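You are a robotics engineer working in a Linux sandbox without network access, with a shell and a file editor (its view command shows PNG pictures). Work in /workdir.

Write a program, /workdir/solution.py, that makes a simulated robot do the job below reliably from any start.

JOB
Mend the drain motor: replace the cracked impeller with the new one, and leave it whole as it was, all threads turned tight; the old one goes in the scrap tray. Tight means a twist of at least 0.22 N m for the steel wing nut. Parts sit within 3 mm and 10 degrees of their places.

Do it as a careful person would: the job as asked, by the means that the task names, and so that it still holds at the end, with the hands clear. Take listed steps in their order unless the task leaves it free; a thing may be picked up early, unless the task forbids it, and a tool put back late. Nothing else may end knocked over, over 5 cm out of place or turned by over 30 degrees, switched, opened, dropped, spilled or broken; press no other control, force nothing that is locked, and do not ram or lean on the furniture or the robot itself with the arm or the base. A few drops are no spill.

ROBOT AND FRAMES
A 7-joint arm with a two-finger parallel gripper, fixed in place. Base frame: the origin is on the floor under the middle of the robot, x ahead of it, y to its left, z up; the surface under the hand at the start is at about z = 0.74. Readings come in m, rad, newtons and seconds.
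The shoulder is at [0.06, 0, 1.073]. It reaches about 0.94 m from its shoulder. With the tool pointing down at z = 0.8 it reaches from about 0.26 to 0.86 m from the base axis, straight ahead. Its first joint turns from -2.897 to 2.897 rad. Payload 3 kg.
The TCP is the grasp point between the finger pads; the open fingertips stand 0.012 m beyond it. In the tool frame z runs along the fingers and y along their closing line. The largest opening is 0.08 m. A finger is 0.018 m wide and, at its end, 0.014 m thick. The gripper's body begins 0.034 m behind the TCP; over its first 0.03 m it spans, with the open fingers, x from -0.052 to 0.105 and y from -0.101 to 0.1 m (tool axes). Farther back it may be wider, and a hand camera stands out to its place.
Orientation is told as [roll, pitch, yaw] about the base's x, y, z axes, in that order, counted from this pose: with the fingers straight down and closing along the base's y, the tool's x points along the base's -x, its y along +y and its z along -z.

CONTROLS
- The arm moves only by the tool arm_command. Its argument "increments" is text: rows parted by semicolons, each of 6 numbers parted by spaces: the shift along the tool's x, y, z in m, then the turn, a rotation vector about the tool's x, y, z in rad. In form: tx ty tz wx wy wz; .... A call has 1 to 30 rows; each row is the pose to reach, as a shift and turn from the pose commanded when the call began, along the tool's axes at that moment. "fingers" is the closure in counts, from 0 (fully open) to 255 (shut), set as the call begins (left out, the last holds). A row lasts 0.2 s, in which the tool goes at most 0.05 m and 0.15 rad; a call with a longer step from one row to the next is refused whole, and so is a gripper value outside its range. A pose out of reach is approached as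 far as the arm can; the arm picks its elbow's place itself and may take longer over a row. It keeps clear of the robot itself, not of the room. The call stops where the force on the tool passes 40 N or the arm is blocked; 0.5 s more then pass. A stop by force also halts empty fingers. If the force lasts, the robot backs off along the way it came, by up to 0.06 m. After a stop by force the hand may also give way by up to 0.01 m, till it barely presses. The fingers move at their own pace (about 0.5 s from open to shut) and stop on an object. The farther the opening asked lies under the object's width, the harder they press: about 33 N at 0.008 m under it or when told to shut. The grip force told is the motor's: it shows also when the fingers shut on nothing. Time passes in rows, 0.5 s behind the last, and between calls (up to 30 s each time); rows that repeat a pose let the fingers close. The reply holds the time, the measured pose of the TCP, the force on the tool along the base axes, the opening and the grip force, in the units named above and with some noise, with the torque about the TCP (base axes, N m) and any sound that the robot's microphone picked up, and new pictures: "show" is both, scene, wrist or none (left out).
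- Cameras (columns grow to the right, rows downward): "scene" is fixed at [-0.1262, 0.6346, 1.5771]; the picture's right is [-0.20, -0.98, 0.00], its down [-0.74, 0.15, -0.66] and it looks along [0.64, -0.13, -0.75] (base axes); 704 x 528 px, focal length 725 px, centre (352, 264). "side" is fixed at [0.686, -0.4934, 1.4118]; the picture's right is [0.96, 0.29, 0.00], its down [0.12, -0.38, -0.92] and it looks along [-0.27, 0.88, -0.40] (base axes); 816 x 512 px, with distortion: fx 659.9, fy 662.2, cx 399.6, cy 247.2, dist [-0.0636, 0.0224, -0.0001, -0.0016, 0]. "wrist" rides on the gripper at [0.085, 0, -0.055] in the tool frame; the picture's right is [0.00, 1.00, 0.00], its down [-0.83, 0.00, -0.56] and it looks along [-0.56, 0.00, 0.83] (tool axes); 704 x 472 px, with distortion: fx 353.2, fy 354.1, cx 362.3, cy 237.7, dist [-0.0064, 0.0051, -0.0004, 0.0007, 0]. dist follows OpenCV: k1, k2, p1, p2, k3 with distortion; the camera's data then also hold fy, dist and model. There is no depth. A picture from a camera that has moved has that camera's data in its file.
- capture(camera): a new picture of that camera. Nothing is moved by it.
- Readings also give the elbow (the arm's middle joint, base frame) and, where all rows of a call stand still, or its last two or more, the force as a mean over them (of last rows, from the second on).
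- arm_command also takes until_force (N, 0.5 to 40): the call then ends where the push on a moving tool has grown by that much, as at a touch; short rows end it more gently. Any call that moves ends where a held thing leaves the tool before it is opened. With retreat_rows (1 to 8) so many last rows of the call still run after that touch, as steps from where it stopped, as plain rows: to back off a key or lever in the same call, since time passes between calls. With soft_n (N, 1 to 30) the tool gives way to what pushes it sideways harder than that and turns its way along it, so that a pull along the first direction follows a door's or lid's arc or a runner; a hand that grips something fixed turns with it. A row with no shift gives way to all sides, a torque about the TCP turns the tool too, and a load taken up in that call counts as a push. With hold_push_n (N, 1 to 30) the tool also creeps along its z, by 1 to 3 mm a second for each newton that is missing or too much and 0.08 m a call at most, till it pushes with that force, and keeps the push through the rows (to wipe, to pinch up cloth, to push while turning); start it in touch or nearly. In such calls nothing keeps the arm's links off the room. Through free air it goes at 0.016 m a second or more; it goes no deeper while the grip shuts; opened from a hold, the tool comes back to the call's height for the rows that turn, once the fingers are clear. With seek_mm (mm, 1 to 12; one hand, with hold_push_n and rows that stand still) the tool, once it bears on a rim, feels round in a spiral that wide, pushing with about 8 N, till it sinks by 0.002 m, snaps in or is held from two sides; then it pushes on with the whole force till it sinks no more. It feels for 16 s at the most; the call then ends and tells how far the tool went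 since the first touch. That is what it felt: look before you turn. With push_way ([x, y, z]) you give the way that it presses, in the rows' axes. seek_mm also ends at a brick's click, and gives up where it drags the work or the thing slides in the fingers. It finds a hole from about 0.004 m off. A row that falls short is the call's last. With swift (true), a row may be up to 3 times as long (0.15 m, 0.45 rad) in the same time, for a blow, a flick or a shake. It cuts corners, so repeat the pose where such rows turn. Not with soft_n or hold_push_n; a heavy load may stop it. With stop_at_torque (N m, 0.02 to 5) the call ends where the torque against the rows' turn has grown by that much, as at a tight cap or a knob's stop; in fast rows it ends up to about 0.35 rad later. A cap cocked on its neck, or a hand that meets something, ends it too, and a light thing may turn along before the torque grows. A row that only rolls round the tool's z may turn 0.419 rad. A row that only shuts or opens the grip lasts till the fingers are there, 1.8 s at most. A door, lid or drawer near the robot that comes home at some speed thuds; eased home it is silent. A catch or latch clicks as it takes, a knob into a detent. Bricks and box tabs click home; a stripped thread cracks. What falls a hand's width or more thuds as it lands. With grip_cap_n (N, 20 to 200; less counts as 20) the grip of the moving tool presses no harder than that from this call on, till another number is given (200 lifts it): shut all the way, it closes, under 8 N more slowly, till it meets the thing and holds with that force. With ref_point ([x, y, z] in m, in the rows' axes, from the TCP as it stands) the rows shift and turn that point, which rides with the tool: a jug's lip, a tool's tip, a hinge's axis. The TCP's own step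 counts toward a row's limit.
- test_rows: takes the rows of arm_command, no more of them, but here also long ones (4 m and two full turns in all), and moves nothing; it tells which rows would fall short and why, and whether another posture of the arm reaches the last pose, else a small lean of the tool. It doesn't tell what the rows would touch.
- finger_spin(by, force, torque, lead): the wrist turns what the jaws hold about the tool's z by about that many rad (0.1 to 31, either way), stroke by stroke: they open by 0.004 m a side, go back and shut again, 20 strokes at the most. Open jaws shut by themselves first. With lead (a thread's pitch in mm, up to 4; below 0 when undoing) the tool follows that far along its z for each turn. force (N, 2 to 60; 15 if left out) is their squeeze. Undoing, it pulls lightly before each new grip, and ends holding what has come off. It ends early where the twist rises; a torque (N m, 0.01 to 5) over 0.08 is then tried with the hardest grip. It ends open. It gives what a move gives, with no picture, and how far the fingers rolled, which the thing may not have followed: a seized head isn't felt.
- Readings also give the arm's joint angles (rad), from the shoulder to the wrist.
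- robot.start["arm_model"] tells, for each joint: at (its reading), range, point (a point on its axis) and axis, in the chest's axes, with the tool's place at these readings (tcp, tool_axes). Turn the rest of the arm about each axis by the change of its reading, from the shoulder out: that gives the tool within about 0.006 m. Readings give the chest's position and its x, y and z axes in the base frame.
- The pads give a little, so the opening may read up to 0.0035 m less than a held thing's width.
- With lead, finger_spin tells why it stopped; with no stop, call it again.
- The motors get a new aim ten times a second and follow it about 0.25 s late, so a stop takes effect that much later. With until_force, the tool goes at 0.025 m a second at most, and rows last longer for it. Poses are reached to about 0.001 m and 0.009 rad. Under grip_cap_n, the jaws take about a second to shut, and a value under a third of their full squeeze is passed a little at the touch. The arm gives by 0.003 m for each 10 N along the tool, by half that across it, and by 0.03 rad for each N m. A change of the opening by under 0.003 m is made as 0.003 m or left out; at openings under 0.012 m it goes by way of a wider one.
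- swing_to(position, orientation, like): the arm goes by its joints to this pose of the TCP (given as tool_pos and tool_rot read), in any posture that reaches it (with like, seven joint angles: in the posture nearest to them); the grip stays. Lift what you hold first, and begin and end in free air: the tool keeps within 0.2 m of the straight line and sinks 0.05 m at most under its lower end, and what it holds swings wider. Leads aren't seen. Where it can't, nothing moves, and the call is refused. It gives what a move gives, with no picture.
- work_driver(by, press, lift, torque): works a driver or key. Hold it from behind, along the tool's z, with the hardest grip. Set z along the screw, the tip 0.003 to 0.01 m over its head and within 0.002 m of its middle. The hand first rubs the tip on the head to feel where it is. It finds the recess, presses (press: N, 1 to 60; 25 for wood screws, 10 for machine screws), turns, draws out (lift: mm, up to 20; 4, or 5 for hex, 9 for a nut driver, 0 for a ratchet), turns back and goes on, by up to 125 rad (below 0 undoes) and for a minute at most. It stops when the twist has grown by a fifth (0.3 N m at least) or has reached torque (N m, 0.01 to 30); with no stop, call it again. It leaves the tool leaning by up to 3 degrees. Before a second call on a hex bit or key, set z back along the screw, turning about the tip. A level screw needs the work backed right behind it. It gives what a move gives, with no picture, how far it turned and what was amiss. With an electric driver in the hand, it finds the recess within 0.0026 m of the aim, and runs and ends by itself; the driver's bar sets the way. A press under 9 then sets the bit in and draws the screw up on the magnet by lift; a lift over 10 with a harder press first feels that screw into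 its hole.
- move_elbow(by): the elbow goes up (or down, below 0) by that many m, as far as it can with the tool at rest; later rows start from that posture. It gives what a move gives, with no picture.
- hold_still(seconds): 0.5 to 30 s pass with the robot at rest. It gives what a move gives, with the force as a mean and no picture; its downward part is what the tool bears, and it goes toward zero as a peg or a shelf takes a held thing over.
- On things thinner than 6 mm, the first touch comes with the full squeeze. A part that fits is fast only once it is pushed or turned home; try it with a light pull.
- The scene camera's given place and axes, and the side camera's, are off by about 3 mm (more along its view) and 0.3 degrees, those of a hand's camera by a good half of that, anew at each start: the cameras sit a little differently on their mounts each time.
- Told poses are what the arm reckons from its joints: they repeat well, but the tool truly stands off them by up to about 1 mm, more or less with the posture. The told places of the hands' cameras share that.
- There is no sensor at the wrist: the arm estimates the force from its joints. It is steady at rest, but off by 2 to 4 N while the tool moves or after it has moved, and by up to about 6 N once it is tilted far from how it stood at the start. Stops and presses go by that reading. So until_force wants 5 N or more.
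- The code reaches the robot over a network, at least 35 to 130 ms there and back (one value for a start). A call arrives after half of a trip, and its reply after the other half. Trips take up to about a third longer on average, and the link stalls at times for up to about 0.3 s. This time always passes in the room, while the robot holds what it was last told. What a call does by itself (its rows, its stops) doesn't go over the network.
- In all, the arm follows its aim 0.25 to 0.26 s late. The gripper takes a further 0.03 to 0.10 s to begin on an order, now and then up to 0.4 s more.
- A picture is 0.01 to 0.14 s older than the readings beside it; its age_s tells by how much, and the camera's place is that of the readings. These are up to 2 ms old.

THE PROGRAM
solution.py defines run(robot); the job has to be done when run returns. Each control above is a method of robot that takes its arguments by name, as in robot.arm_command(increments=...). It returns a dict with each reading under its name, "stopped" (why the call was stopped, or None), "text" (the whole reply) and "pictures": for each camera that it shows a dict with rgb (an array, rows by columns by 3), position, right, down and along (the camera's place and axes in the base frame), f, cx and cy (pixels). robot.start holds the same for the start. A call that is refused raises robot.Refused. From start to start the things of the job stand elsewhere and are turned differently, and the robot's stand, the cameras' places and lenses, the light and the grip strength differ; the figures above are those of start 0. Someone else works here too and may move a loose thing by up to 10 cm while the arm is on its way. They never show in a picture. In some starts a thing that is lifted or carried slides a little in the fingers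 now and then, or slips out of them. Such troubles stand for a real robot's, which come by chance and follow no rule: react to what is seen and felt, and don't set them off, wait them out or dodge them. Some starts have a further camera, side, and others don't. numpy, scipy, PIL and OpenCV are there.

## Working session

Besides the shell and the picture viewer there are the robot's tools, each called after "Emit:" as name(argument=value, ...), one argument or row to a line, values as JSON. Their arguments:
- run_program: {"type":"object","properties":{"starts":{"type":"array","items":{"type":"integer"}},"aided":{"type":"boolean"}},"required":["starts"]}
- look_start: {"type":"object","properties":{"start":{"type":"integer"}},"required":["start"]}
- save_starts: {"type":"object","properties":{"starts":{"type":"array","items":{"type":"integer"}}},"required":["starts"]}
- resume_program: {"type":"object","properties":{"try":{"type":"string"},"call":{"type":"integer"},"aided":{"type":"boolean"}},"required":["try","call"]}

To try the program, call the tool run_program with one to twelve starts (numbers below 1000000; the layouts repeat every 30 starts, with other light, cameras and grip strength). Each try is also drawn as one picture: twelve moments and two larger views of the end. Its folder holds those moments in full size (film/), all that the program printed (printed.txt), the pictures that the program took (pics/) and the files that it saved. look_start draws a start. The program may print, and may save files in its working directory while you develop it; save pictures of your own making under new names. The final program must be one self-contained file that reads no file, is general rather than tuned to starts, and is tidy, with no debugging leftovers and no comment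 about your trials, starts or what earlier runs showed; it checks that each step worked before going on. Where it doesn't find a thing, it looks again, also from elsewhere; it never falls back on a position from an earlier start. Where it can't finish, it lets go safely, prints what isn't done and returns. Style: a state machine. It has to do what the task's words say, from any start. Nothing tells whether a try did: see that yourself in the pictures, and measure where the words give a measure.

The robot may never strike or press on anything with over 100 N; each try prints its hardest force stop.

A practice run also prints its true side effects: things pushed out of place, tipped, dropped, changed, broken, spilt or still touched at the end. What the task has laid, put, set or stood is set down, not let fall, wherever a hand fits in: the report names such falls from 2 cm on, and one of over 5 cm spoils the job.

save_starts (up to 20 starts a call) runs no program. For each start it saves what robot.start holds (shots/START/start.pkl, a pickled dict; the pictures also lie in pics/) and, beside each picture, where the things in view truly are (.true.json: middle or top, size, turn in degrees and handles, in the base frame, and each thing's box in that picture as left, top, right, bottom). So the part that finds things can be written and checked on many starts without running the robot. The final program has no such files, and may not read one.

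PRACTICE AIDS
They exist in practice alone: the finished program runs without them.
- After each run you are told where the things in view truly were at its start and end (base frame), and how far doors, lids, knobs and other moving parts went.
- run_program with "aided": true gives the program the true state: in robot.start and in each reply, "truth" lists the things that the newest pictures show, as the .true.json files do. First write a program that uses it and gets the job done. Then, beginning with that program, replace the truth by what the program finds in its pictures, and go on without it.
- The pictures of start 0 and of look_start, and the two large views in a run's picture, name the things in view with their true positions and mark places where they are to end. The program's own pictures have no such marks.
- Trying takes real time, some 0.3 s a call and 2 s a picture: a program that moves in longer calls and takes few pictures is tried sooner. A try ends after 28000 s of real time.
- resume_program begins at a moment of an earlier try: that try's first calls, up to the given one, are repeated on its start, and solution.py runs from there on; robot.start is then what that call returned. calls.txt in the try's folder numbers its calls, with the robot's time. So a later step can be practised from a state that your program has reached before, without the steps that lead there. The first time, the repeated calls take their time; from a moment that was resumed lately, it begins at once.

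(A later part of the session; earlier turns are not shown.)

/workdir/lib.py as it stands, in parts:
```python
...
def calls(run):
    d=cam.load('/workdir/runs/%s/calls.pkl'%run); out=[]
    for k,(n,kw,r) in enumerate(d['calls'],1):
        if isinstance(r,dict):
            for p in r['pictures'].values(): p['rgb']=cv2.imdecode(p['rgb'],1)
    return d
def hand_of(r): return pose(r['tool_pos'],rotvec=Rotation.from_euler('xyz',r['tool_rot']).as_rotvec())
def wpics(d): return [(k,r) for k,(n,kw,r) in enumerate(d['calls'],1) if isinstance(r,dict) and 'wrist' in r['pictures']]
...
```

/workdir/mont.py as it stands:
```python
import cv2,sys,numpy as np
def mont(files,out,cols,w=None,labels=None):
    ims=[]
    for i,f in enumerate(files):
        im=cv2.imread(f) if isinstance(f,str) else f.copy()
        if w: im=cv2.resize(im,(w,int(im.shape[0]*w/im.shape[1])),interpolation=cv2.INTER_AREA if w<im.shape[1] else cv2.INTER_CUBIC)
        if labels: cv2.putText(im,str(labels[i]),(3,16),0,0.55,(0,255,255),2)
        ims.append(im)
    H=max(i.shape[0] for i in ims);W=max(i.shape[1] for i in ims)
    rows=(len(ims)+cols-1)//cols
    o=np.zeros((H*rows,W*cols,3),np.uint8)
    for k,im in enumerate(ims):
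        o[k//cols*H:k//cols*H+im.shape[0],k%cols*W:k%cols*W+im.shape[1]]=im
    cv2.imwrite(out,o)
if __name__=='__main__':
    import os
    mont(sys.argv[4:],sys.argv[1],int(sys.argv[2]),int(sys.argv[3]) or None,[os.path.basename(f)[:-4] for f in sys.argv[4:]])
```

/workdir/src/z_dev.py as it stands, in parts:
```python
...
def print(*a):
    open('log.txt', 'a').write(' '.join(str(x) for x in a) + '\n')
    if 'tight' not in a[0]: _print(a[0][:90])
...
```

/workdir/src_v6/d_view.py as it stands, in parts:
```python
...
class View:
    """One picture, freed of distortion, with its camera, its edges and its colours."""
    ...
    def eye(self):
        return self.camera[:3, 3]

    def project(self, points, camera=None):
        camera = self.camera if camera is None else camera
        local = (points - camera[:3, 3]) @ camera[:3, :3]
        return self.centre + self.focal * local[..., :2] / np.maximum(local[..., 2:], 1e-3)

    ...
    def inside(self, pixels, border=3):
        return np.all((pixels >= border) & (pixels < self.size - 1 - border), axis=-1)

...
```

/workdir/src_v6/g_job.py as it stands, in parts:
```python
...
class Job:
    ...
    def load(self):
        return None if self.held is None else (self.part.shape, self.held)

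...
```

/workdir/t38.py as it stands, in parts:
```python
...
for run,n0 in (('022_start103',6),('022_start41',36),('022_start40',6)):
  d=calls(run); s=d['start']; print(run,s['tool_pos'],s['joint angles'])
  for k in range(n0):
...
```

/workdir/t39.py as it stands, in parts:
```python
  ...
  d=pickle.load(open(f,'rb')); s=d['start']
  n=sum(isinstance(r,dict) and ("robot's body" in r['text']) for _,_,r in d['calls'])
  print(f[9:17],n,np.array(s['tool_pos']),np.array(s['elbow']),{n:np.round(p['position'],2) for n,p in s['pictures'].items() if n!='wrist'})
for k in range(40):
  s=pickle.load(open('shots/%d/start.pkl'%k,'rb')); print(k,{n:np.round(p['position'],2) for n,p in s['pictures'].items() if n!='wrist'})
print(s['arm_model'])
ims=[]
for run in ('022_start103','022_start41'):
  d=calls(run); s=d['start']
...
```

View /workdir/o.png

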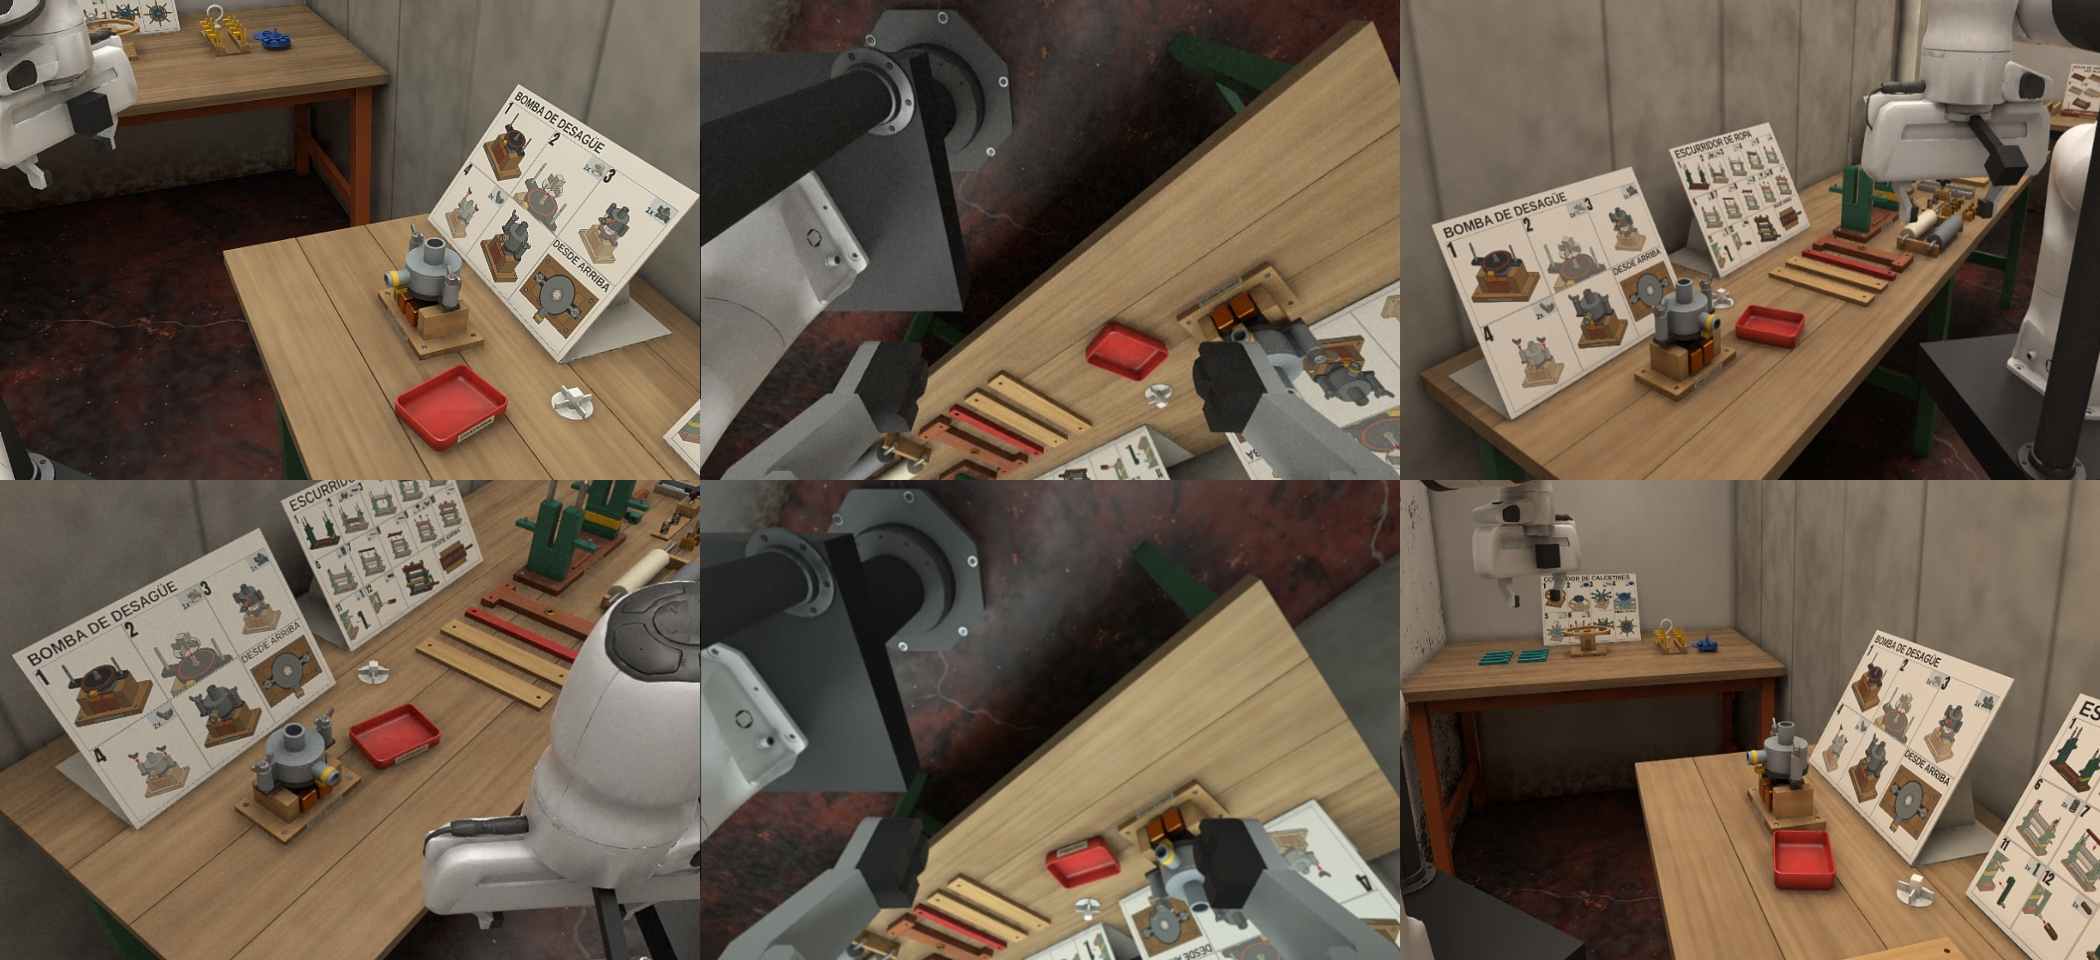

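```bash
cd /workdir; cat > t40.py <<'EOF'
from lib import *
import pickle
def hit(v,uv,z):
    r=v.camera[:3,:3]@np.r_[(np.array(uv)-v.centre)/v.focal,1]; return v.eye+r*(z-v.eye[2])/r[2]
for run,uv in (('022_start103',(174,93)),('022_start41',(92,90))):
    s=pickle.load(open('runs/%s/calls.pkl'%run,'rb'))['start']; v=View(s['pictures']['wrist']); print(hit(v,uv,0.75))
d=calls('022_start45')
for k,(n,kw,r) in enumerate(d['calls'],1):
    if isinstance(r,dict) and "robot's body" in r['text']: print(k,n,r.get('tool_pos'),r.get('joint angles'),[l[:200] for l in r['text'].split('\n') if "body" in l])
P=hit(v,uv,0.75); out=[]
for k in range(40):
    s=pickle.load(open('shots/%d/start.pkl'%k,'rb'))
    for n,p in s['pictures'].items():
        v=View(p); pts=np.array([[P[0],P[1],z] for z in np.arange(0.75,1.8,0.05)]); ins=v.inside(v.project(pts))&((pts-v.eye)@v.camera[:3,2]>0.05)
        if ins.any(): out.append((pts[ins][:,2].max(),k,n))
out.sort(reverse=True); print(out[:8]); ims=[]
for z,k,n in out[:4]:
    s=pickle.load(open('shots/%d/start.pkl'%k,'rb')); v=View(s['pictures'][n]); im=np.ascontiguousarray(v.rgb[:,:,::-1].astype(np.uint8))
    for z in np.arange(0.8,1.8,0.1):
        u=v.project(np.array([P[0],P[1],z])); cv2.putText(im,'.%.1f'%z,(int(u[0]),int(u[1])),0,0.5,(0,255,0))
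    ims.append(cv2.resize(im,(700,480)))
cv2.imwrite('o.png',np.vstack([np.hstack(ims[:2]),np.hstack(ims[2:])]))
EOF
python3 t40.py | cut -c1-500
```

```text
[-0.162  0.173  0.75 ]
[-0.17   0.177  0.75 ]
278 test_rows None None ["would fall short: row 3 (row 3: the arm would meet the robot's body; short by 0.077 m and 0.0 rad; no clear posture reaches the last pose from here; it does with the tool turned by [-0.227, 0.0, -0.14"]
279 test_rows None None ["would fall short: row 3 (row 3: the arm would meet the robot's body; short by 0.084 m and 0.0 rad; another posture of the arm reaches the last pose)"]
[(np.float64(1.7500000000000009), 5, 'scene'), (np.float64(1.5000000000000007), 15, 'side'), (np.float64(1.4500000000000006), 16, 'side'), (np.float64(1.3500000000000005), 30, 'side'), (np.float64(1.3500000000000005), 24, 'side'), (np.float64(1.3000000000000005), 34, 'side'), (np.float64(1.3000000000000005), 31, 'side'), (np.float64(1.3000000000000005), 22, 'side')]
```

View /workdir/o.png

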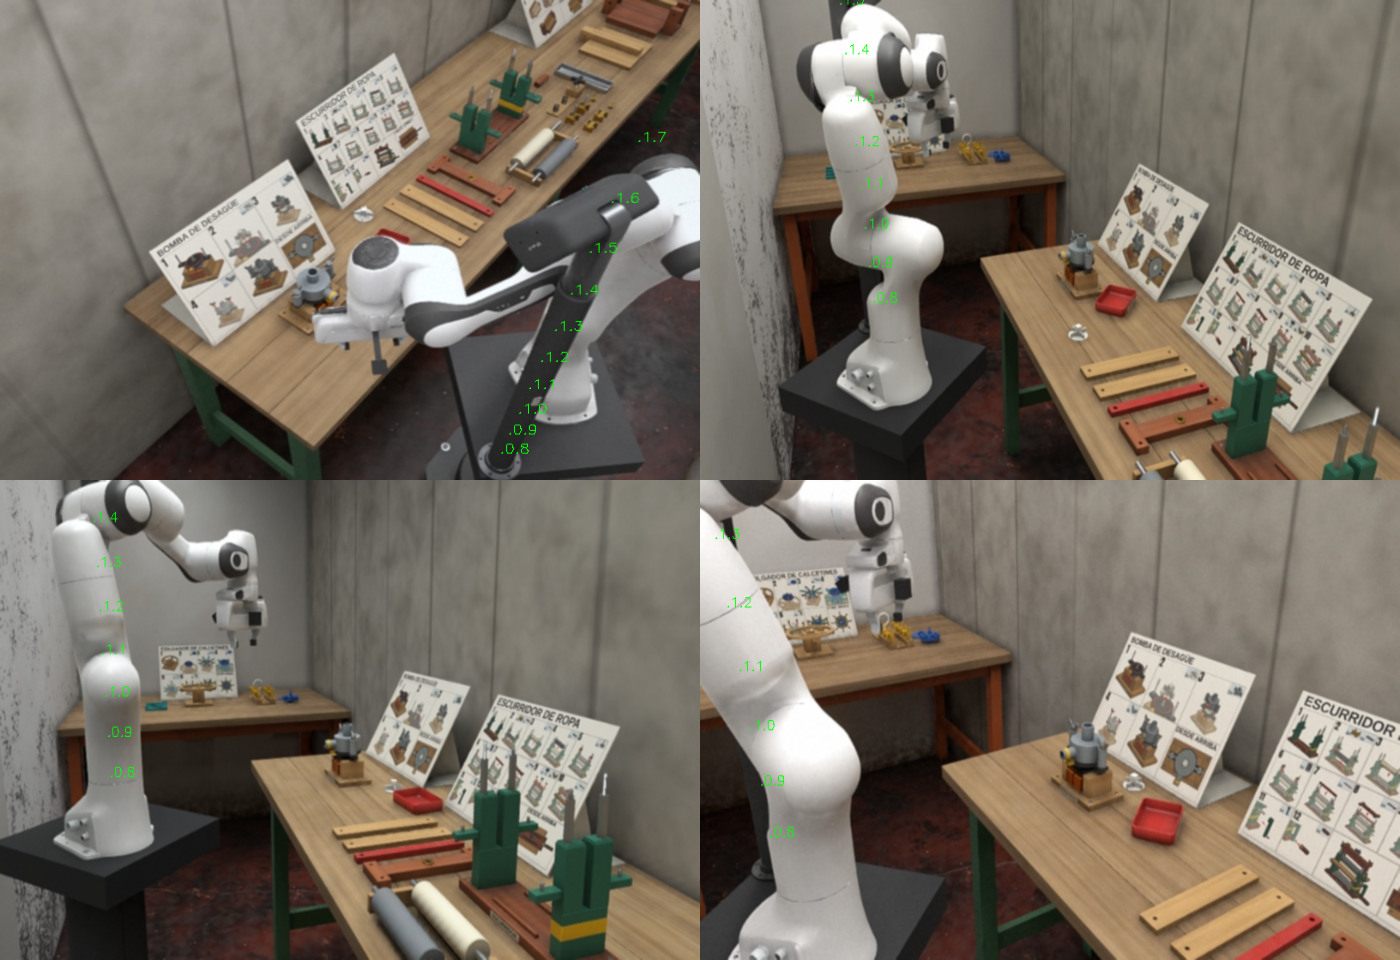

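```bash
cd /workdir; wc -l src/*.py; cat src/a_head.py src/e_arm.py
```

```text
   28 src/a_head.py
  193 src/b_geom.py
   84 src/c_models.py
  266 src/d_view.py
  166 src/e_arm.py
  456 src/f_plan.py
  538 src/g_job.py
   25 src/x_survey.py
   30 src/y_drop.py
   49 src/z_dev.py
 1835 total
"""Mends the drain motor: swaps its cracked impeller for the new one.

The parts are found by matching edge models of them against camera pictures.
A state machine takes the pump apart, changes the impeller and builds the pump
up again; each state checks its result by sight or by feel.
"""
from contextlib import suppress
from dataclasses import dataclass, replace
from enum import Enum
from functools import cache, partial
from itertools import islice, product, takewhile
from operator import itemgetter

import cv2
import numpy as np
from scipy.spatial.transform import Rotation

MM = 0.001
UP = np.array([0.0, 0.0, 1.0])
LEVEL = np.array([1.0, 1.0, 0.0])
BENCH = 0.74
GOOD_MATCH, SURE_MATCH = 0.45, 0.6

# How far a pose may be off before a fit: shift along and turn about x, y, z.
ON_A_LEVEL = np.array([0.02, 0.02, 0.0, 0.0, 0.0, 0.3])
ANY_WAY = np.array([0.01, 0.01, 0.01, 0.2, 0.2, 0.2])
IN_THE_FINGERS = np.array([0.004, 0.0005, 0.004, 0.01, 0.1, 0.2])
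MOUNT_SPREAD = np.array([0.003, 0.003, 0.005, 0.005, 0.005, 0.005])


# --------------------------------------------------------------------- arm

class Trouble(Exception):
    """A step did not work out."""


class Arm:
    """Moves the hand by poses and keeps track of the pose that was last commanded."""

    TOOL_AXES = np.array([-1.0, 1.0, -1.0])
    ROW_SHIFT, ROW_TURN, ROW_ROLL, MOST_ROWS = 0.04, 0.13, 0.4, 30
    WRIST_UP, WRIST_ASIDE, REACH = 0.21, 0.088, (0.2, 0.705)
    UPPER_ARM, FOREARM, FOREARM_KINK = 0.327, 0.393, 0.21
    ROLL_MARGIN = 0.45

    def __init__(self, robot):
        self.robot = robot
        model = robot.start["arm_model"]
        self.shoulder = np.add(robot.start["chest position"], model["point"][0])
        self.roll_middle = np.mean(model["range"][6])
        self.roll_room = np.ptp(model["range"][6]) / 2 - self.ROLL_MARGIN
        self.read(robot.start)
        self.aim = self.hand
        self.opening = self.width
        self.cramped = False        # whether the joints did not allow the last move

    def read(self, reply):
        self.reply = reply
        self.hand = pose(reply["tool_pos"], rotvec=Rotation.from_euler("xyz", reply["tool_rot"]).as_rotvec())
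        self.width = reply["width"]
        return reply

    def azimuth(self, hand):
        return np.arctan2(*(hand[:3, 3] - self.shoulder)[1::-1])

    def easy_yaw(self, hand):
        """The yaw at which the wrist joint is in the middle of its range at this place."""
        return self.azimuth(hand) - self.roll_middle

    def roll_off(self, hand):
        return wrap(yaw_of(hand) - self.easy_yaw(hand))

    def wrist(self, hand):
        """The pose of the joint that bends the wrist, with y along its axis."""
        towards = np.arctan2(*apply(np.linalg.inv(hand), self.shoulder)[1::-1])
        return hand @ pose(yaw=towards) @ pose((self.WRIST_ASIDE, 0, self.WRIST_UP))

    def bend(self, hand):
        """The angle by which the hand bends down from the forearm, with the elbow up. The wrist flips where it is 0."""
        way = self.wrist(hand)[:3, 3] - self.shoulder
        reach = np.linalg.norm(way)
        corner = np.arccos(np.clip((reach ** 2 + self.FOREARM ** 2 - self.UPPER_ARM ** 2) / (2 * reach * self.FOREARM), -1, 1))
        forearm = np.arcsin(way[2] / reach) - corner - self.FOREARM_KINK
        return forearm - np.arctan2(-hand[2, 2], -hand[:3, 2] @ unit(way * LEVEL))

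    def reaches(self, hand):
        reach = np.linalg.norm(self.wrist(hand)[:3, 3] - self.shoulder)
        return self.REACH[0] < reach < self.REACH[1] and abs(self.roll_off(hand)) < self.roll_room and self.bend(hand) > 0.08

    def raised(self, hand, height):
        """The hand pose brought to this height, and drawn in as far as the arm's reach asks."""
        hand = shifted(hand, (height - hand[2, 3]) * UP)
        way = self.wrist(hand)[:3, 3] - self.shoulder
        excess = np.linalg.norm(way[:2]) - np.sqrt(self.REACH[1] ** 2 - way[2] ** 2)
        return shifted(hand, -max(0, excess) * unit(way * LEVEL))

    def line(self, start, end, shift=ROW_SHIFT, turn=ROW_TURN):
        """Poses along a straight move, turning the way that the wrist joint allows."""
        swing = wrap(self.azimuth(end) - self.azimuth(start)) + self.roll_off(end) - self.roll_off(start)
        lean = turn_of(np.linalg.inv(pose(yaw=swing) @ start) @ end)
        way = end[:3, 3] - start[:3, 3]
        count = int(max(1, np.ceil(np.linalg.norm(way) / shift), np.ceil((abs(swing) + np.linalg.norm(lean)) / turn)))
        return [nudged(start, share * np.r_[way, swing * UP]) @ pose(rotvec=share * lean)
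                for share in np.arange(1, count + 1) / count]

    @staticmethod
    def arc(start, axis, angle, rise, step=ROW_TURN):
        """Poses of a screw motion about the z of the pose axis."""
        count = int(max(1, np.ceil(abs(angle) / step)))
        return [axis @ pose(share * rise * UP, share * angle) @ np.linalg.inv(axis) @ start
                for share in np.arange(1, count + 1) / count]

    def rows(self, poses):
        """The poses as shifts and turns from the pose last commanded, in the tool's axes."""
        back, rows = np.linalg.inv(self.aim), []
        for target in poses[:self.MOST_ROWS]:
            step = back @ target
            turn = turn_of(step) * self.TOOL_AXES
            if rows and np.linalg.norm(turn - rows[-1][3:]) > np.pi:
                turn -= 2 * np.pi * unit(turn)
            rows.append(np.r_[step[:3, 3] * self.TOOL_AXES, turn])
        return rows

    @staticmethod
    def written(rows):
        return "; ".join(" ".join(f"{value:.6f}" for value in row) for row in rows)

    def can_follow(self, *targets):
        """Asks the robot whether its joints allow straight moves by way of the targets."""
        poses = [hand for leg in zip((self.aim, *targets), targets) for hand in self.line(*leg, shift=0.1, turn=0.4)]
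        return "would fall short" not in self.robot.test_rows(increments=self.written(self.rows(poses)))["text"]

    def follow(self, poses, opening=None, **options):
        """Runs through the poses; tells whether something stopped the move."""
        if opening is not None:
            self.opening = opening
            options["fingers"] = int(round(255 * (1 - opening / 0.08)))
        while poses:
            rows = list(takewhile(lambda row: np.linalg.norm(row[3:]) < 3.6, self.rows(poses)))
            stopped = self.read(self.robot.arm_command(increments=self.written(rows), **options))["stopped"]
            self.aim = self.hand if stopped or "hold_push_n" in options else poses[len(rows) - 1]
            if stopped:
                return True
            poses = poses[len(rows):]
        return False

    def move(self, *targets, opening=None, gently=False):
        """Moves through free air by way of the targets."""
        poses = []
        for start, end in zip((self.aim, *targets), targets):
            poses += self.line(start, end, self.ROW_SHIFT / (2 if gently else 1)) + [end]
        stopped = self.follow(poses, opening)
        error = np.r_[self.hand[:3, 3] - self.aim[:3, 3], turn_of(self.hand @ np.linalg.inv(self.aim))]
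        self.cramped = not stopped and (np.linalg.norm(error[:3]) > 5 * MM or np.linalg.norm(error[3:]) > 0.05)
        if stopped or self.cramped:
            self.aim = self.hand
            raise Trouble(f"the hand did not arrive ({self.reply['stopped'] or 'out of reach'})")
        self.aim = nudged(self.aim, 0.4 * error)

    def swing(self, target, opening=None):
        """Goes by the joints to a pose high over the bench, and ends in an easy posture."""
        like = [self.azimuth(target), 0, 0, 2.1, 0, 1.2, self.roll_middle - self.roll_off(target)]
        with suppress(self.robot.Refused):
            orientation = Rotation.from_matrix(target[:3, :3]).as_euler("xyz")
            self.read(self.robot.swing_to(position=target[:3, 3].tolist(), orientation=orientation.tolist(),
                                          like=[float(angle) for angle in like]))
            self.aim = self.hand
        self.move(target, opening=opening)

    def feel(self, target, force=6):
        """Moves slowly towards the target; tells whether the hand touched something."""
        return self.follow(self.line(self.aim, target, shift=4 * MM), until_force=force)

    def seek(self, force):
        """Feels round for the way down."""
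        way = self.aim[:3, :3].T @ -UP * self.TOOL_AXES
        self.follow([self.aim] * 5, hold_push_n=force, seek_mm=4, push_way=[float(value) for value in way])

    def grip(self, opening):
        self.follow([self.aim], opening)

    def twist(self):
        """The torque about the upright that the resting hand bears."""
        return np.mean([self.read(self.robot.hold_still(seconds=0.5))["wrist_torque"][2] for _ in range(4)])

    def raise_elbow(self, leeway=0.12):
        """Brings the elbow back up where it has drifted to one side."""
        aside = np.cross(unit((self.hand[:3, 3] - self.shoulder) * LEVEL), self.reply["elbow"] - self.shoulder)[2]
        if abs(aside) > leeway:
            self.read(self.robot.move_elbow(by=0.3))

    def picture(self):
        self.follow([self.aim], show="wrist")
        return self.reply["pictures"]["wrist"]
```

```bash
cd /workdir; cat src/g_job.py
```

```text
# ----------------------------------------------------------- state machine

class Job:
    """The state machine. Each state is a method that returns the next state."""

    CLOSE = 0.035           # the height over a grip for the last look
    EMPTY = 1.2 * MM        # an opening below this holds nothing
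    HOLD_NOISE = np.array([1.8 * MM, 1.8 * MM, 1.8 * MM, 0.12, 0.12, 0.12])
    PITCH = 1.0 * MM
    MOST_HALF_TURNS = 20
    TIGHT = 0.45            # N m: twice what is asked, as the torque is only estimated
    MOST_STEPS, MOST_SETBACKS = 500, 45

    def __init__(self, robot):
        self.robot = robot
        self.arm = Arm(robot)
        self.world = Workplace(self.arm)
        self.mount = np.eye(4)
        self.part = self.goal = None        # the part at work and the place it is to go to
        self.grip = self.held = None        # how it is taken, and its pose in the hand while it is held
        self.planned = None                 # the hand pose that the present step is making for
        self.survey_hands = []              # the hand poses from which the bench was first seen
        self.setbacks = 0

    def run(self):
        state = self.find_pump
        for _ in range(self.MOST_STEPS):
            log_state(self, state)
            try:
                state = state()
            except (Trouble, self.robot.Refused) as trouble:
                print(f"Trouble: {trouble}.")
                state = self.recover
                self.setbacks += 1
            if state is None:
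                return
            if self.setbacks > self.MOST_SETBACKS:
                break
        self.give_up()

    # ------------------------------------------------------------- looking

    def look(self):
        picture = self.arm.picture()
        blockers = fingers_at(self.arm.hand, self.arm.width, FINGER_SHADOW)
        if self.held is not None:
            blockers.append((self.part.shape, self.arm.hand @ self.held))
        return View(picture, self.mount, blockers)

    def fixed_views(self):
        for name in self.robot.start["pictures"]:
            if name != "wrist":
                yield View(self.robot.capture(camera=name)["pictures"][name])

    def spot_pump(self, views):
        found = [pair for view in views for pair in search(
            view, PUMP, ((-60, 0, 106), YELLOW), all_round(pose(BENCH * UP)), self.arm.shoulder, 0.9)[:1]]
        match, placed = max(found, key=itemgetter(0), default=(0, None))
        return placed if match > GOOD_MATCH else None

    def look_round(self, centre):
        """Views of a place from three sides."""
        arm, world, views = self.arm, self.world, []
        for turn in np.array([1.9, 0.0, -1.9]) * np.copysign(1, arm.roll_off(arm.aim)):
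            for height, nearer in product((0.23, 0.32), (0.0, 0.06, 0.12)):
                over = pose(centre * LEVEL + (BENCH + height) * UP + nearer * unit((arm.shoulder - centre) * LEVEL))
                hand = over @ pose(yaw=arm.easy_yaw(over) + turn) @ pose((-0.03, 0, 0))
                if arm.reaches(hand) and world.clearance(hand, 0.08, self.load) > 0.025:
                    self.travel(hand, 0.08 if self.held is None else None)
                    views.append(self.look())
                    break
        return views

    def look_for(self, part, centres, radius, least):
        """Searches round one centre after another; tells whether the part was found with this match at least."""
        best = (least, None)
        for centre in centres:
            self.setbacks += 1
            best = max(best, self.world.locate(part, self.look_round(centre), centre, radius), key=itemgetter(0))
            log('search', part.name, round(float(best[0]), 2))
            if best[0] > part.sure:
                break
        if best[1] is not None:
            self.world.settle(part, best[1])
            log('found', part.name, part.place.name, part.middle(part.pose).round(4), np.degrees(tilt_of(part.pose)).round(), truth_of(self, part))
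        return best[1] is not None

    def sight(self, part, view):
        """Brings the part's pose up to date; tells whether it is about where it was thought to be."""
        world, before = self.world, part.pose
        rests = all_round(shifted(before, -before[:3, 3] * LEVEL), part.period if tilt_of(before) < 0.01 else 2 * np.pi)
        found = best_fits(view, part.shape, [before], ON_A_LEVEL, 2 * MM, world.things(part))
        if part.place != Place.ASTRAY or found[0][0] < GOOD_MATCH:
            found += world.find(view, part, rests, before[:3, 3], 0.012)[:1]
        if part.place == Place.BENCH and all(match < SURE_MATCH for match, _ in found):
            found += world.find(view, part, rests, before[:3, 3], 0.15)[:1]
        match, placed = max(found, key=itemgetter(0))
        log('sight', part.name, [round(float(m), 2) for m, _ in found], found and ((placed - before)[:2, 3] / MM).round(1), found and np.degrees(turn_of(placed @ np.linalg.inv(before))[2]).round(1))
        if part.place in (Place.PUMP, Place.STUD):
            if match > GOOD_MATCH and apart(placed, before) < 3.5 * MM:
                part.pose = shifted(placed, (before - placed)[:3, 3])
                return turn_between(placed, before) < 0.2
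        elif match > GOOD_MATCH:
            unmoved = apart(placed, before) < 5 * MM and turn_between(placed, before) < 0.2
            if unmoved or match > SURE_MATCH:
                part.pose = placed
                return unmoved
        world.false_sightings.append(before)
        part.lose(before)
        return False

    def check_hold(self):
        """Makes sure that the part is in the fingers and measures whether it has slid in them."""
        arm, part = self.arm, self.part
        picture = arm.picture()
        if arm.width < self.EMPTY:
            raise Trouble(f"the {part.name} is not in the fingers")
        view = View(picture, self.mount, fingers_at(np.eye(4), arm.width, FINGER_SHADOW), arm.hand)
        guesses = [shifted(self.held, -slide * MM * arm.hand[2, :3]) for slide in (0, 2, 4, 6, 9, 12, 16)]
        match, held = best_fits(view, part.shape, guesses, IN_THE_FINGERS, 2 * MM)[0]
        change = np.r_[(held - self.held)[:3, 3], turn_of(held @ np.linalg.inv(self.held))]
        log('hold', part.name, round(float(match), 2), (change[:3] / MM).round(1), change[3:].round(2), arm.width, 'SLID' if np.any(np.abs(change) > self.HOLD_NOISE) else '')
        if match > 0.5:
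            self.held = nudged(self.held, change * (np.abs(change) > self.HOLD_NOISE))
        if match <= 0.5 or tilt_of(self.held) > 0.1 or abs(arm.width - self.grip.width) > 3 * MM:
            self.grip = replace(self.grip, awkward=1)

    # ------------------------------------------------------------ handling

    @property
    def load(self):
        return None if self.held is None else (self.part.shape, self.held)

    @property
    def held_pose(self):
        return self.arm.hand @ self.held

    def travel(self, target, opening=None):
        arm, world = self.arm, self.world
        if arm.cramped:
            arm.feel(arm.raised(arm.aim, world.CEILING), 15)
            if arm.hand[2, 3] > world.CEILING - 0.05:
                arm.swing(self.survey_hands[0])
        arm.raise_elbow(0.05)
        arm.move(*world.route(target, max(arm.width, opening or 0), self.load), opening=opening, gently=self.held is not None)

    def shut(self, grip):
        self.arm.grip(0.0)
        if self.arm.width < self.EMPTY or (grip.plain and abs(self.arm.width - grip.width) > 4 * MM):
            raise Trouble(f"the fingers missed the {self.part.name}")
        self.grip, self.held = grip, np.linalg.inv(grip.hand)

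    def pull_clear(self):
        """Raises the held part off what it stands on or sticks in; tells whether it came free."""
        arm, world, part = self.arm, self.world, self.part
        start, bottom = arm.aim, lowest([(part.shape, self.held_pose)])
        if world.is_over_pump(self.held_pose):
            way = [shifted(start, max(0, (world.pump @ part.seat)[2, 3] + part.entry + 8 * MM - bottom) * UP)]
        else:
            rise = max(0, BENCH + 0.035 - bottom)
            way = [shifted(start, min(rise, 0.01) * UP), start @ pose(rise / start[2, 2] * UP)]
        free = not any(arm.feel(hand, 14) for hand in way) or arm.width < self.EMPTY
        if free:
            part.place = Place.HAND
        return free

    def set_down(self, hand, floor):
        """Lowers the held part till it stands on a floor, and lets go of it."""
        arm, part = self.arm, self.part

        def height():
            return lowest(self.world.movers(arm.hand, arm.width, self.load)) - floor

        arm.move(shifted(hand, (arm.aim - hand)[2, 3] * UP))
        touched = arm.feel(shifted(hand, -0.015 * UP))
        log('down', touched, round(height() / MM, 1), np.degrees(tilt_of(self.held_pose)).round())
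        if arm.width < self.EMPTY or height() > 6 * MM:
            self.check_hold()
        if not touched or height() > (6 * MM if self.grip.plain else 18 * MM):
            raise Trouble(f"the {part.name} did not come to stand")
        self.world.settle(part, self.world.stood(part, self.held_pose, floor) if self.grip.rights else self.held_pose)
        self.let_go()

    def let_go(self):
        self.arm.grip(max(self.grip.opening, self.arm.width + 10 * MM))
        self.held = None
        self.arm.move(self.arm.aim @ pose(self.world.HOVER * UP))

    def regrip(self, roll):
        """Lets go of the nut, lifts the fingers over its wings, rolls back and takes it again."""
        arm, nut = self.arm, self.part
        above = shifted(arm.aim, 0.022 * UP)
        back = arm.arc(above, above, roll, 0.0, arm.ROW_ROLL)
        self.held = None
        if arm.follow([arm.aim, arm.aim, above, *back], self.grip.opening):
            raise Trouble(f"the fingers caught on the {nut.name}")
        arm.raise_elbow()
        grip = min(nut.grips, key=lambda grip: abs(wrap(yaw_of(nut.pose @ grip.hand) - yaw_of(arm.aim))))
        arm.move(nut.pose @ grip.hand)
        self.shut(grip)

    def turn_nut(self, angle, **options):
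        """Turns the held nut about its stud, clockwise below 0; tells whether the turn was stopped."""
        arm, nut = self.arm, self.part
        seat, before = self.world.pump @ nut.seat, arm.roll_off(arm.aim)
        rise = max(self.PITCH * angle / (2 * np.pi), (seat - nut.pose)[2, 3])
        stopped = arm.follow(arm.arc(arm.aim, seat, angle, rise, arm.ROW_TURN if options else arm.ROW_ROLL), **options)
        turned = arm.roll_off(arm.aim) - before
        nut.pose = nut.pose @ pose(rise * turned / angle * UP, turned)
        log('turn', round(turned, 2), stopped, arm.reply['wrist_torque'][2], arm.reply['force'], arm.width, round((nut.pose - seat)[2, 3] / MM, 1))
        return stopped

    def wind_back(self):
        """Regrips the nut if the wrist has no room left to turn it on; gives the room."""
        if self.arm.roll_off(self.arm.aim) < 0.1 - np.pi / 2:
            self.regrip(np.pi)
        return self.arm.roll_off(self.arm.aim) + np.pi / 2

    def comes_off(self):
        """Pulls lightly at the held nut."""
        arm = self.arm
        height = arm.hand[2, 3]
        arm.follow([shifted(arm.aim, 3 * MM * UP)] * 2)
        log('pull', round((arm.hand[2, 3] - height) / MM, 1))
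        return arm.hand[2, 3] - height > 1.5 * MM

    # -------------------------------------------------------------- states

    def find_pump(self):
        """Finds the pump in the pictures at hand or from other sides, and checks it from above."""
        arm, world = self.arm, self.world
        pictures = self.robot.start["pictures"].values()
        arm.move(shifted(arm.aim, (world.CEILING - arm.aim[2, 3]) * UP))
        guess = self.spot_pump(View(picture) for picture in pictures)
        for azimuth in (0.8, 0.0, -0.8, 0.4, 1.2, 1.8, None):
            if guess is not None:
                arm.swing(guess @ pose((-0.17, 0, world.CEILING - BENCH)), opening=0.08)
                world.survey, self.survey_hands = [self.look()], [arm.hand]
                world.pump = self.spot_pump(world.survey)
                if world.pump is not None and apart(world.pump, guess) < 0.05:
                    return self.calibrate
            if azimuth is not None:
                arm.swing(pose(arm.shoulder * LEVEL + world.CEILING * UP, azimuth) @ pose((0.42, 0, 0)))
                guess = self.spot_pump([self.look(), *self.fixed_views()])
        raise Trouble("the pump is nowhere to be seen")

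    def calibrate(self):
        """Fits the pump's pose and the hand camera's mount to views from three sides."""
        arm, world = self.arm, self.world
        for turn, height in ((-2.0, 0.30), (0.0, 0.22), (2.0, 0.22)):
            arm.raise_elbow(0.05)
            arm.move(pose(world.pump[:3, 3] + height * UP, arm.easy_yaw(world.pump) + turn))
            world.survey.append(self.look())
            self.survey_hands.append(arm.hand)
        world.pump, self.mount = refine(world.survey, PUMP, world.pump, ON_A_LEVEL, 8 * MM, mount=np.eye(4))
        log('pump', world.pump[:2, 3].round(4), np.degrees(yaw_of(world.pump)).round(2), (self.mount[:3, 3] / MM).round(1))
        if min(view.match(PUMP, world.pump) for view in world.survey) < GOOD_MATCH:
            raise Trouble("the views of the pump do not agree")
        for part in (*world.nuts, world.cover, world.old):
            part.pose = world.pump @ part.seat
        return self.map_bench

    def map_bench(self):
        """Finds the leaflets, the scrap tray and the new impeller in the views of the pump."""
        world = self.world
        world.leaflets = find_leaflets(world.survey, world.pump)
        log('leaflets', [((np.linalg.inv(world.pump) @ w)[:2, 3].round(3), np.degrees(yaw_of(w) - yaw_of(world.pump)).round()) for _, w in world.leaflets])
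        for part in (world.tray, world.new):
            rests = part.rests([(0, 0)])
            found = [pair for view in world.survey for pair in world.find(view, part, rests, world.pump[:3, 3], 0.47)]
            match, placed = max(found, key=itemgetter(0), default=(0, None))
            log('map', part.name, round(float(match), 2))
            if match > GOOD_MATCH:
                world.settle(part, placed)
        world.surveyed = world.things()
        return self.choose

    def steps_left(self):
        """The parts that have yet to be moved, each with its next place."""
        world = self.world
        take_off = [(part, Place.BENCH) for part in (*world.nuts, world.cover)]
        swap = [(world.old, Place.TRAY), (world.new, Place.PUMP)]
        put_on = [(part, Place.PUMP) for part in (world.cover, *world.nuts)]
        steps = swap + put_on if world.new.place == Place.PUMP else take_off + swap
        return [(part, place) for part, place in steps if part.place != place]

    def choose(self):
        """Decides what is to be done next."""
        self.planned = None
        if self.world.lost():
            return self.search
        if self.held is None:
            self.part, self.goal = next(iter(self.steps_left()), (None, None))
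            return self.approach if self.part else self.inspect
        if self.goal == Place.TRAY:
            return self.scrap
        return self.fit if self.goal == Place.PUMP and self.grip.plain else self.park

    def search(self):
        """Takes the first views again, and looks for a lost part where it was last and where the bench has changed."""
        world, part = self.world, self.world.lost()
        if part.near is None:
            return self.comb
        views = []
        for hand in self.survey_hands:
            self.travel(hand, 0.08 if self.held is None else None)
            views.append(self.look())
        world.compare(views)
        spots = sorted(islice(world.changed_spots(), 4), key=lambda spot: np.linalg.norm((spot - part.near) * LEVEL))
        for spot in (part.near, part.pose[:3, 3], world.pump[:3, 3]):
            if all(np.linalg.norm((spot - other) * LEVEL) > 0.05 for other in spots):
                spots.append(spot)
        return self.choose if self.look_for(part, spots, 0.1, part.sure - 0.1) else self.comb

    def comb(self):
        """Looks for a lost part everywhere round the pump."""
        world, part = self.world, self.world.lost()
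        world.changes = []
        centres = apply(world.pump, [(0, -0.2, 0), (-0.15, 0, 0), (0, 0.2, 0), (0.08, 0, 0), (-0.05, -0.38, 0)])
        if not self.look_for(part, centres, 0.18, GOOD_MATCH):
            raise Trouble(f"the {part.name} is nowhere to be seen")
        return self.choose

    def approach(self):
        """Brings the open hand over the part, and makes sure twice that it is still there."""
        arm, world, part = self.arm, self.world, self.part
        self.grip = grip = world.grip_for(part) or world.pinch_for(part)
        log('grip', part.name, 'room', round(world.room(part.pose @ self.grip.hand, self.grip.opening, part) / MM, 1), 'awk', round(self.grip.awkward, 2), 'w', round(self.grip.width / MM), np.degrees(tilt_of(part.pose @ self.grip.hand)).round())

        def is_ready():
            return self.sight(part, self.look()) and world.room(part.pose @ grip.hand, grip.opening, part) > 0

        self.planned = part.pose @ grip.hand
        self.travel(self.planned @ pose(world.HOVER * UP), grip.opening)
        arm.raise_elbow()
        if is_ready():
            arm.move(part.pose @ grip.hand @ pose(self.CLOSE * UP))
            if is_ready():
                return self.grasp
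            arm.move(arm.aim @ pose((world.HOVER - self.CLOSE) * UP))
        return self.choose

    def grasp(self):
        arm, part = self.arm, self.part
        hand = part.pose @ self.grip.hand
        arm.move(hand @ pose(self.CLOSE * UP))
        if not arm.feel(hand, 8):
            arm.move(hand)
        elif np.linalg.norm((arm.hand - hand)[:3, 3]) > 3 * MM:
            raise Trouble(f"the fingers touched something at the {part.name}")
        self.shut(self.grip)
        if part in self.world.nuts and part.place in (Place.PUMP, Place.STUD):
            part.place = Place.STUD
            return self.engage if self.goal == Place.PUMP else self.unscrew
        part.place = Place.HAND
        return self.lift

    def unscrew(self):
        """Turns the nut off by half turns, and pulls at it after each."""
        arm, nut = self.arm, self.part
        for _ in range(self.MOST_HALF_TURNS):
            if self.turn_nut(max(0.2, np.pi / 2 - arm.roll_off(arm.aim))):
                raise Trouble(f"the {nut.name} does not turn")
            if self.comes_off():
                return self.lift
            self.regrip(-np.pi)
        raise Trouble(f"the {nut.name} does not come off")

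    def lift(self):
        if not self.pull_clear():
            raise Trouble(f"the {self.part.name} does not come free")
        self.check_hold()
        return self.choose

    def park(self):
        """Stands the held part on a free piece of the bench, righting it if it was taken lying."""
        self.planned = self.world.parking_for(self.part, self.held, self.grip)
        self.travel(shifted(self.planned, self.CLOSE * UP))
        self.check_hold()
        self.set_down(self.planned, BENCH)
        return self.confirm

    def scrap(self):
        """Sets the cracked impeller down in the tray, making sure twice that the tray is still there."""
        world = self.world
        for height in (world.HOVER, self.CLOSE + 0.01):
            self.planned = world.scrapping_for(self.held, self.grip)
            self.travel(shifted(self.planned, height * UP))
            self.check_hold()
            if not self.sight(world.tray, self.look()):
                return self.choose
        self.set_down(world.scrapping_for(self.held, self.grip), BENCH + TRAY_FLOOR * MM)
        return self.confirm

    def fit(self):
        """Puts the held part on its shaft or studs, feeling for the way if it does not slide on."""
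        arm, world, part = self.arm, self.world, self.part
        seat, is_nut = world.pump @ part.seat, part in world.nuts

        def is_on():
            log('fit', round((self.held_pose - seat)[2, 3] / MM, 1), ((self.held_pose - seat)[:2, 3] / MM).round(1))
            return (self.held_pose - seat)[2, 3] < (part.entry - 2.5 * MM if is_nut else 5.5 * MM)

        self.planned = world.seating_for(part, self.held, self.grip.opening)
        self.travel(shifted(self.planned, (part.entry + 0.015) * UP))
        arm.raise_elbow()
        self.check_hold()
        if not self.grip.plain:
            return self.park
        hand = world.seating_for(part, self.held, self.grip.opening)
        arm.move(shifted(hand, (part.entry + 0.005) * UP))
        arm.feel(shifted(hand, -4 * MM * UP))
        if arm.width < self.EMPTY or not is_on():
            self.check_hold()
        if not is_on():
            arm.seek(8 if is_nut else 10)
        if not is_on():
            arm.feel(shifted(arm.aim, ((hand - arm.aim)[2, 3] - 4 * MM) * UP), 10)
        if not is_on():
            raise Trouble(f"the {part.name} does not go on")
        if is_nut:
            part.pose, part.place = pose(apply(seat, THREAD * MM * UP), yaw_of(self.held_pose)), Place.STUD
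            return self.engage
        part.pose, part.place = seat, Place.PUMP
        self.let_go()
        return self.confirm

    def engage(self):
        """Starts the nut on its thread with a light push, and tries it with a pull."""
        arm = self.arm
        for _ in range(3):
            room = self.wind_back()
            arm.follow([shifted(arm.aim, -1.5 * MM * UP)])
            self.turn_nut(-room, stop_at_torque=0.4)
            turned = shifted(arm.aim, 1.5 * MM * UP)
            arm.follow([turned])
            loose = self.comes_off()
            arm.follow([turned])
            if not loose:
                return self.run_down
        raise Trouble(f"the {self.part.name} does not take its thread")

    def run_down(self):
        """Spins the nut down its stud till it meets the cover."""
        for _ in range(self.MOST_HALF_TURNS):
            if self.turn_nut(-self.wind_back(), stop_at_torque=0.4):
                return self.tighten
        raise Trouble(f"the {self.part.name} does not meet the cover")

    def tighten(self):
        """Turns the nut on in small steps. Its twist is the torque that goes when the fingers open."""
        arm, nut = self.arm, self.part
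        for step in range(20):
            self.turn_nut(-min(0.15, self.wind_back()))
            loaded = arm.twist()
            log('twist', round(loaded, 2))
            if step > 1 and loaded < self.TIGHT / 2 and arm.width < self.grip.width:
                break
            if loaded > self.TIGHT + 0.15:
                arm.grip(self.grip.opening)
                twist = loaded - arm.twist()
                log('true twist', round(twist, 2))
                if twist > self.TIGHT:
                    print(f"The {nut.name} is tight, with {twist:.2f} N m.")
                    nut.pose[2, 3], nut.place = (self.world.pump @ nut.seat)[2, 3], Place.PUMP
                    self.let_go()
                    return self.confirm
                self.shut(self.grip)
        return self.run_down

    def confirm(self):
        """Looks whether the part is where it was put."""
        world, part, view = self.world, self.part, self.look()
        self.sight(part, view)
        if part.place == Place.TRAY:
            self.sight(world.tray, view)
            if not world.is_in_tray(part):
                part.lose(part.pose)
        return self.choose

    def inspect(self):
        """Draws the hand back and looks whether all is still as it should be."""
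        world = self.world
        self.part = world.old
        over = pose(world.tray.pose[:3, 3] + 0.32 * UP)
        self.travel(over @ pose(yaw=self.arm.easy_yaw(over)) @ pose((-0.05, 0, 0)), 0.08)
        self.confirm()
        if self.steps_left() or world.tray.place == Place.LOST:
            return self.choose
        print("The drain motor is mended.")
        return None

    def recover(self):
        """Backs off after a trouble. A part that is held is put down and taken afresh."""
        arm, world, part = self.arm, self.world, self.part
        if world.cover.pose is None:
            return self.find_pump
        if self.planned is not None:
            world.failed_hands.append(self.planned)
        if self.held is not None:
            if arm.width > self.EMPTY and self.pull_clear():
                self.grip = replace(self.grip, awkward=1)
                return self.park
            part.lose(self.held_pose)
            self.held = None
        elif part is not None and part.place not in (Place.PUMP, Place.TRAY, Place.LOST):
            part.lose(part.pose)
        if self.grip is not None and arm.width < self.grip.opening - 3 * MM:
            arm.grip(self.grip.opening)
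        if arm.aim[2, 3] < BENCH + 0.2:
            arm.feel(arm.aim @ pose(0.05 * UP), 15)
        return self.choose

    def give_up(self):
        """Puts down what is held, draws the hand back and tells what is not done."""
        arm, world = self.arm, self.world
        troubles = (Trouble, self.robot.Refused)
        with suppress(*troubles):
            if self.held is not None and self.pull_clear():
                self.park()
        with suppress(*troubles):
            if self.held is not None:
                arm.feel(shifted(arm.aim, (BENCH - arm.aim[2, 3]) * UP))
                self.part.place = Place.ASTRAY
                self.let_go()
        with suppress(*troubles):
            arm.feel(shifted(arm.aim, max(0, BENCH + 0.3 - arm.aim[2, 3]) * UP), 15)
        print("The drain motor is not mended.")
        for part, place in self.steps_left():
            print(f"Not done: the {part.name} is {part.place.value}, not {place.value}.")
        if world.new.place != Place.PUMP:
            print("Not done: the cover and the wing nuts are not put back over a new impeller.")


def run(robot):
    Job(robot).run()
```

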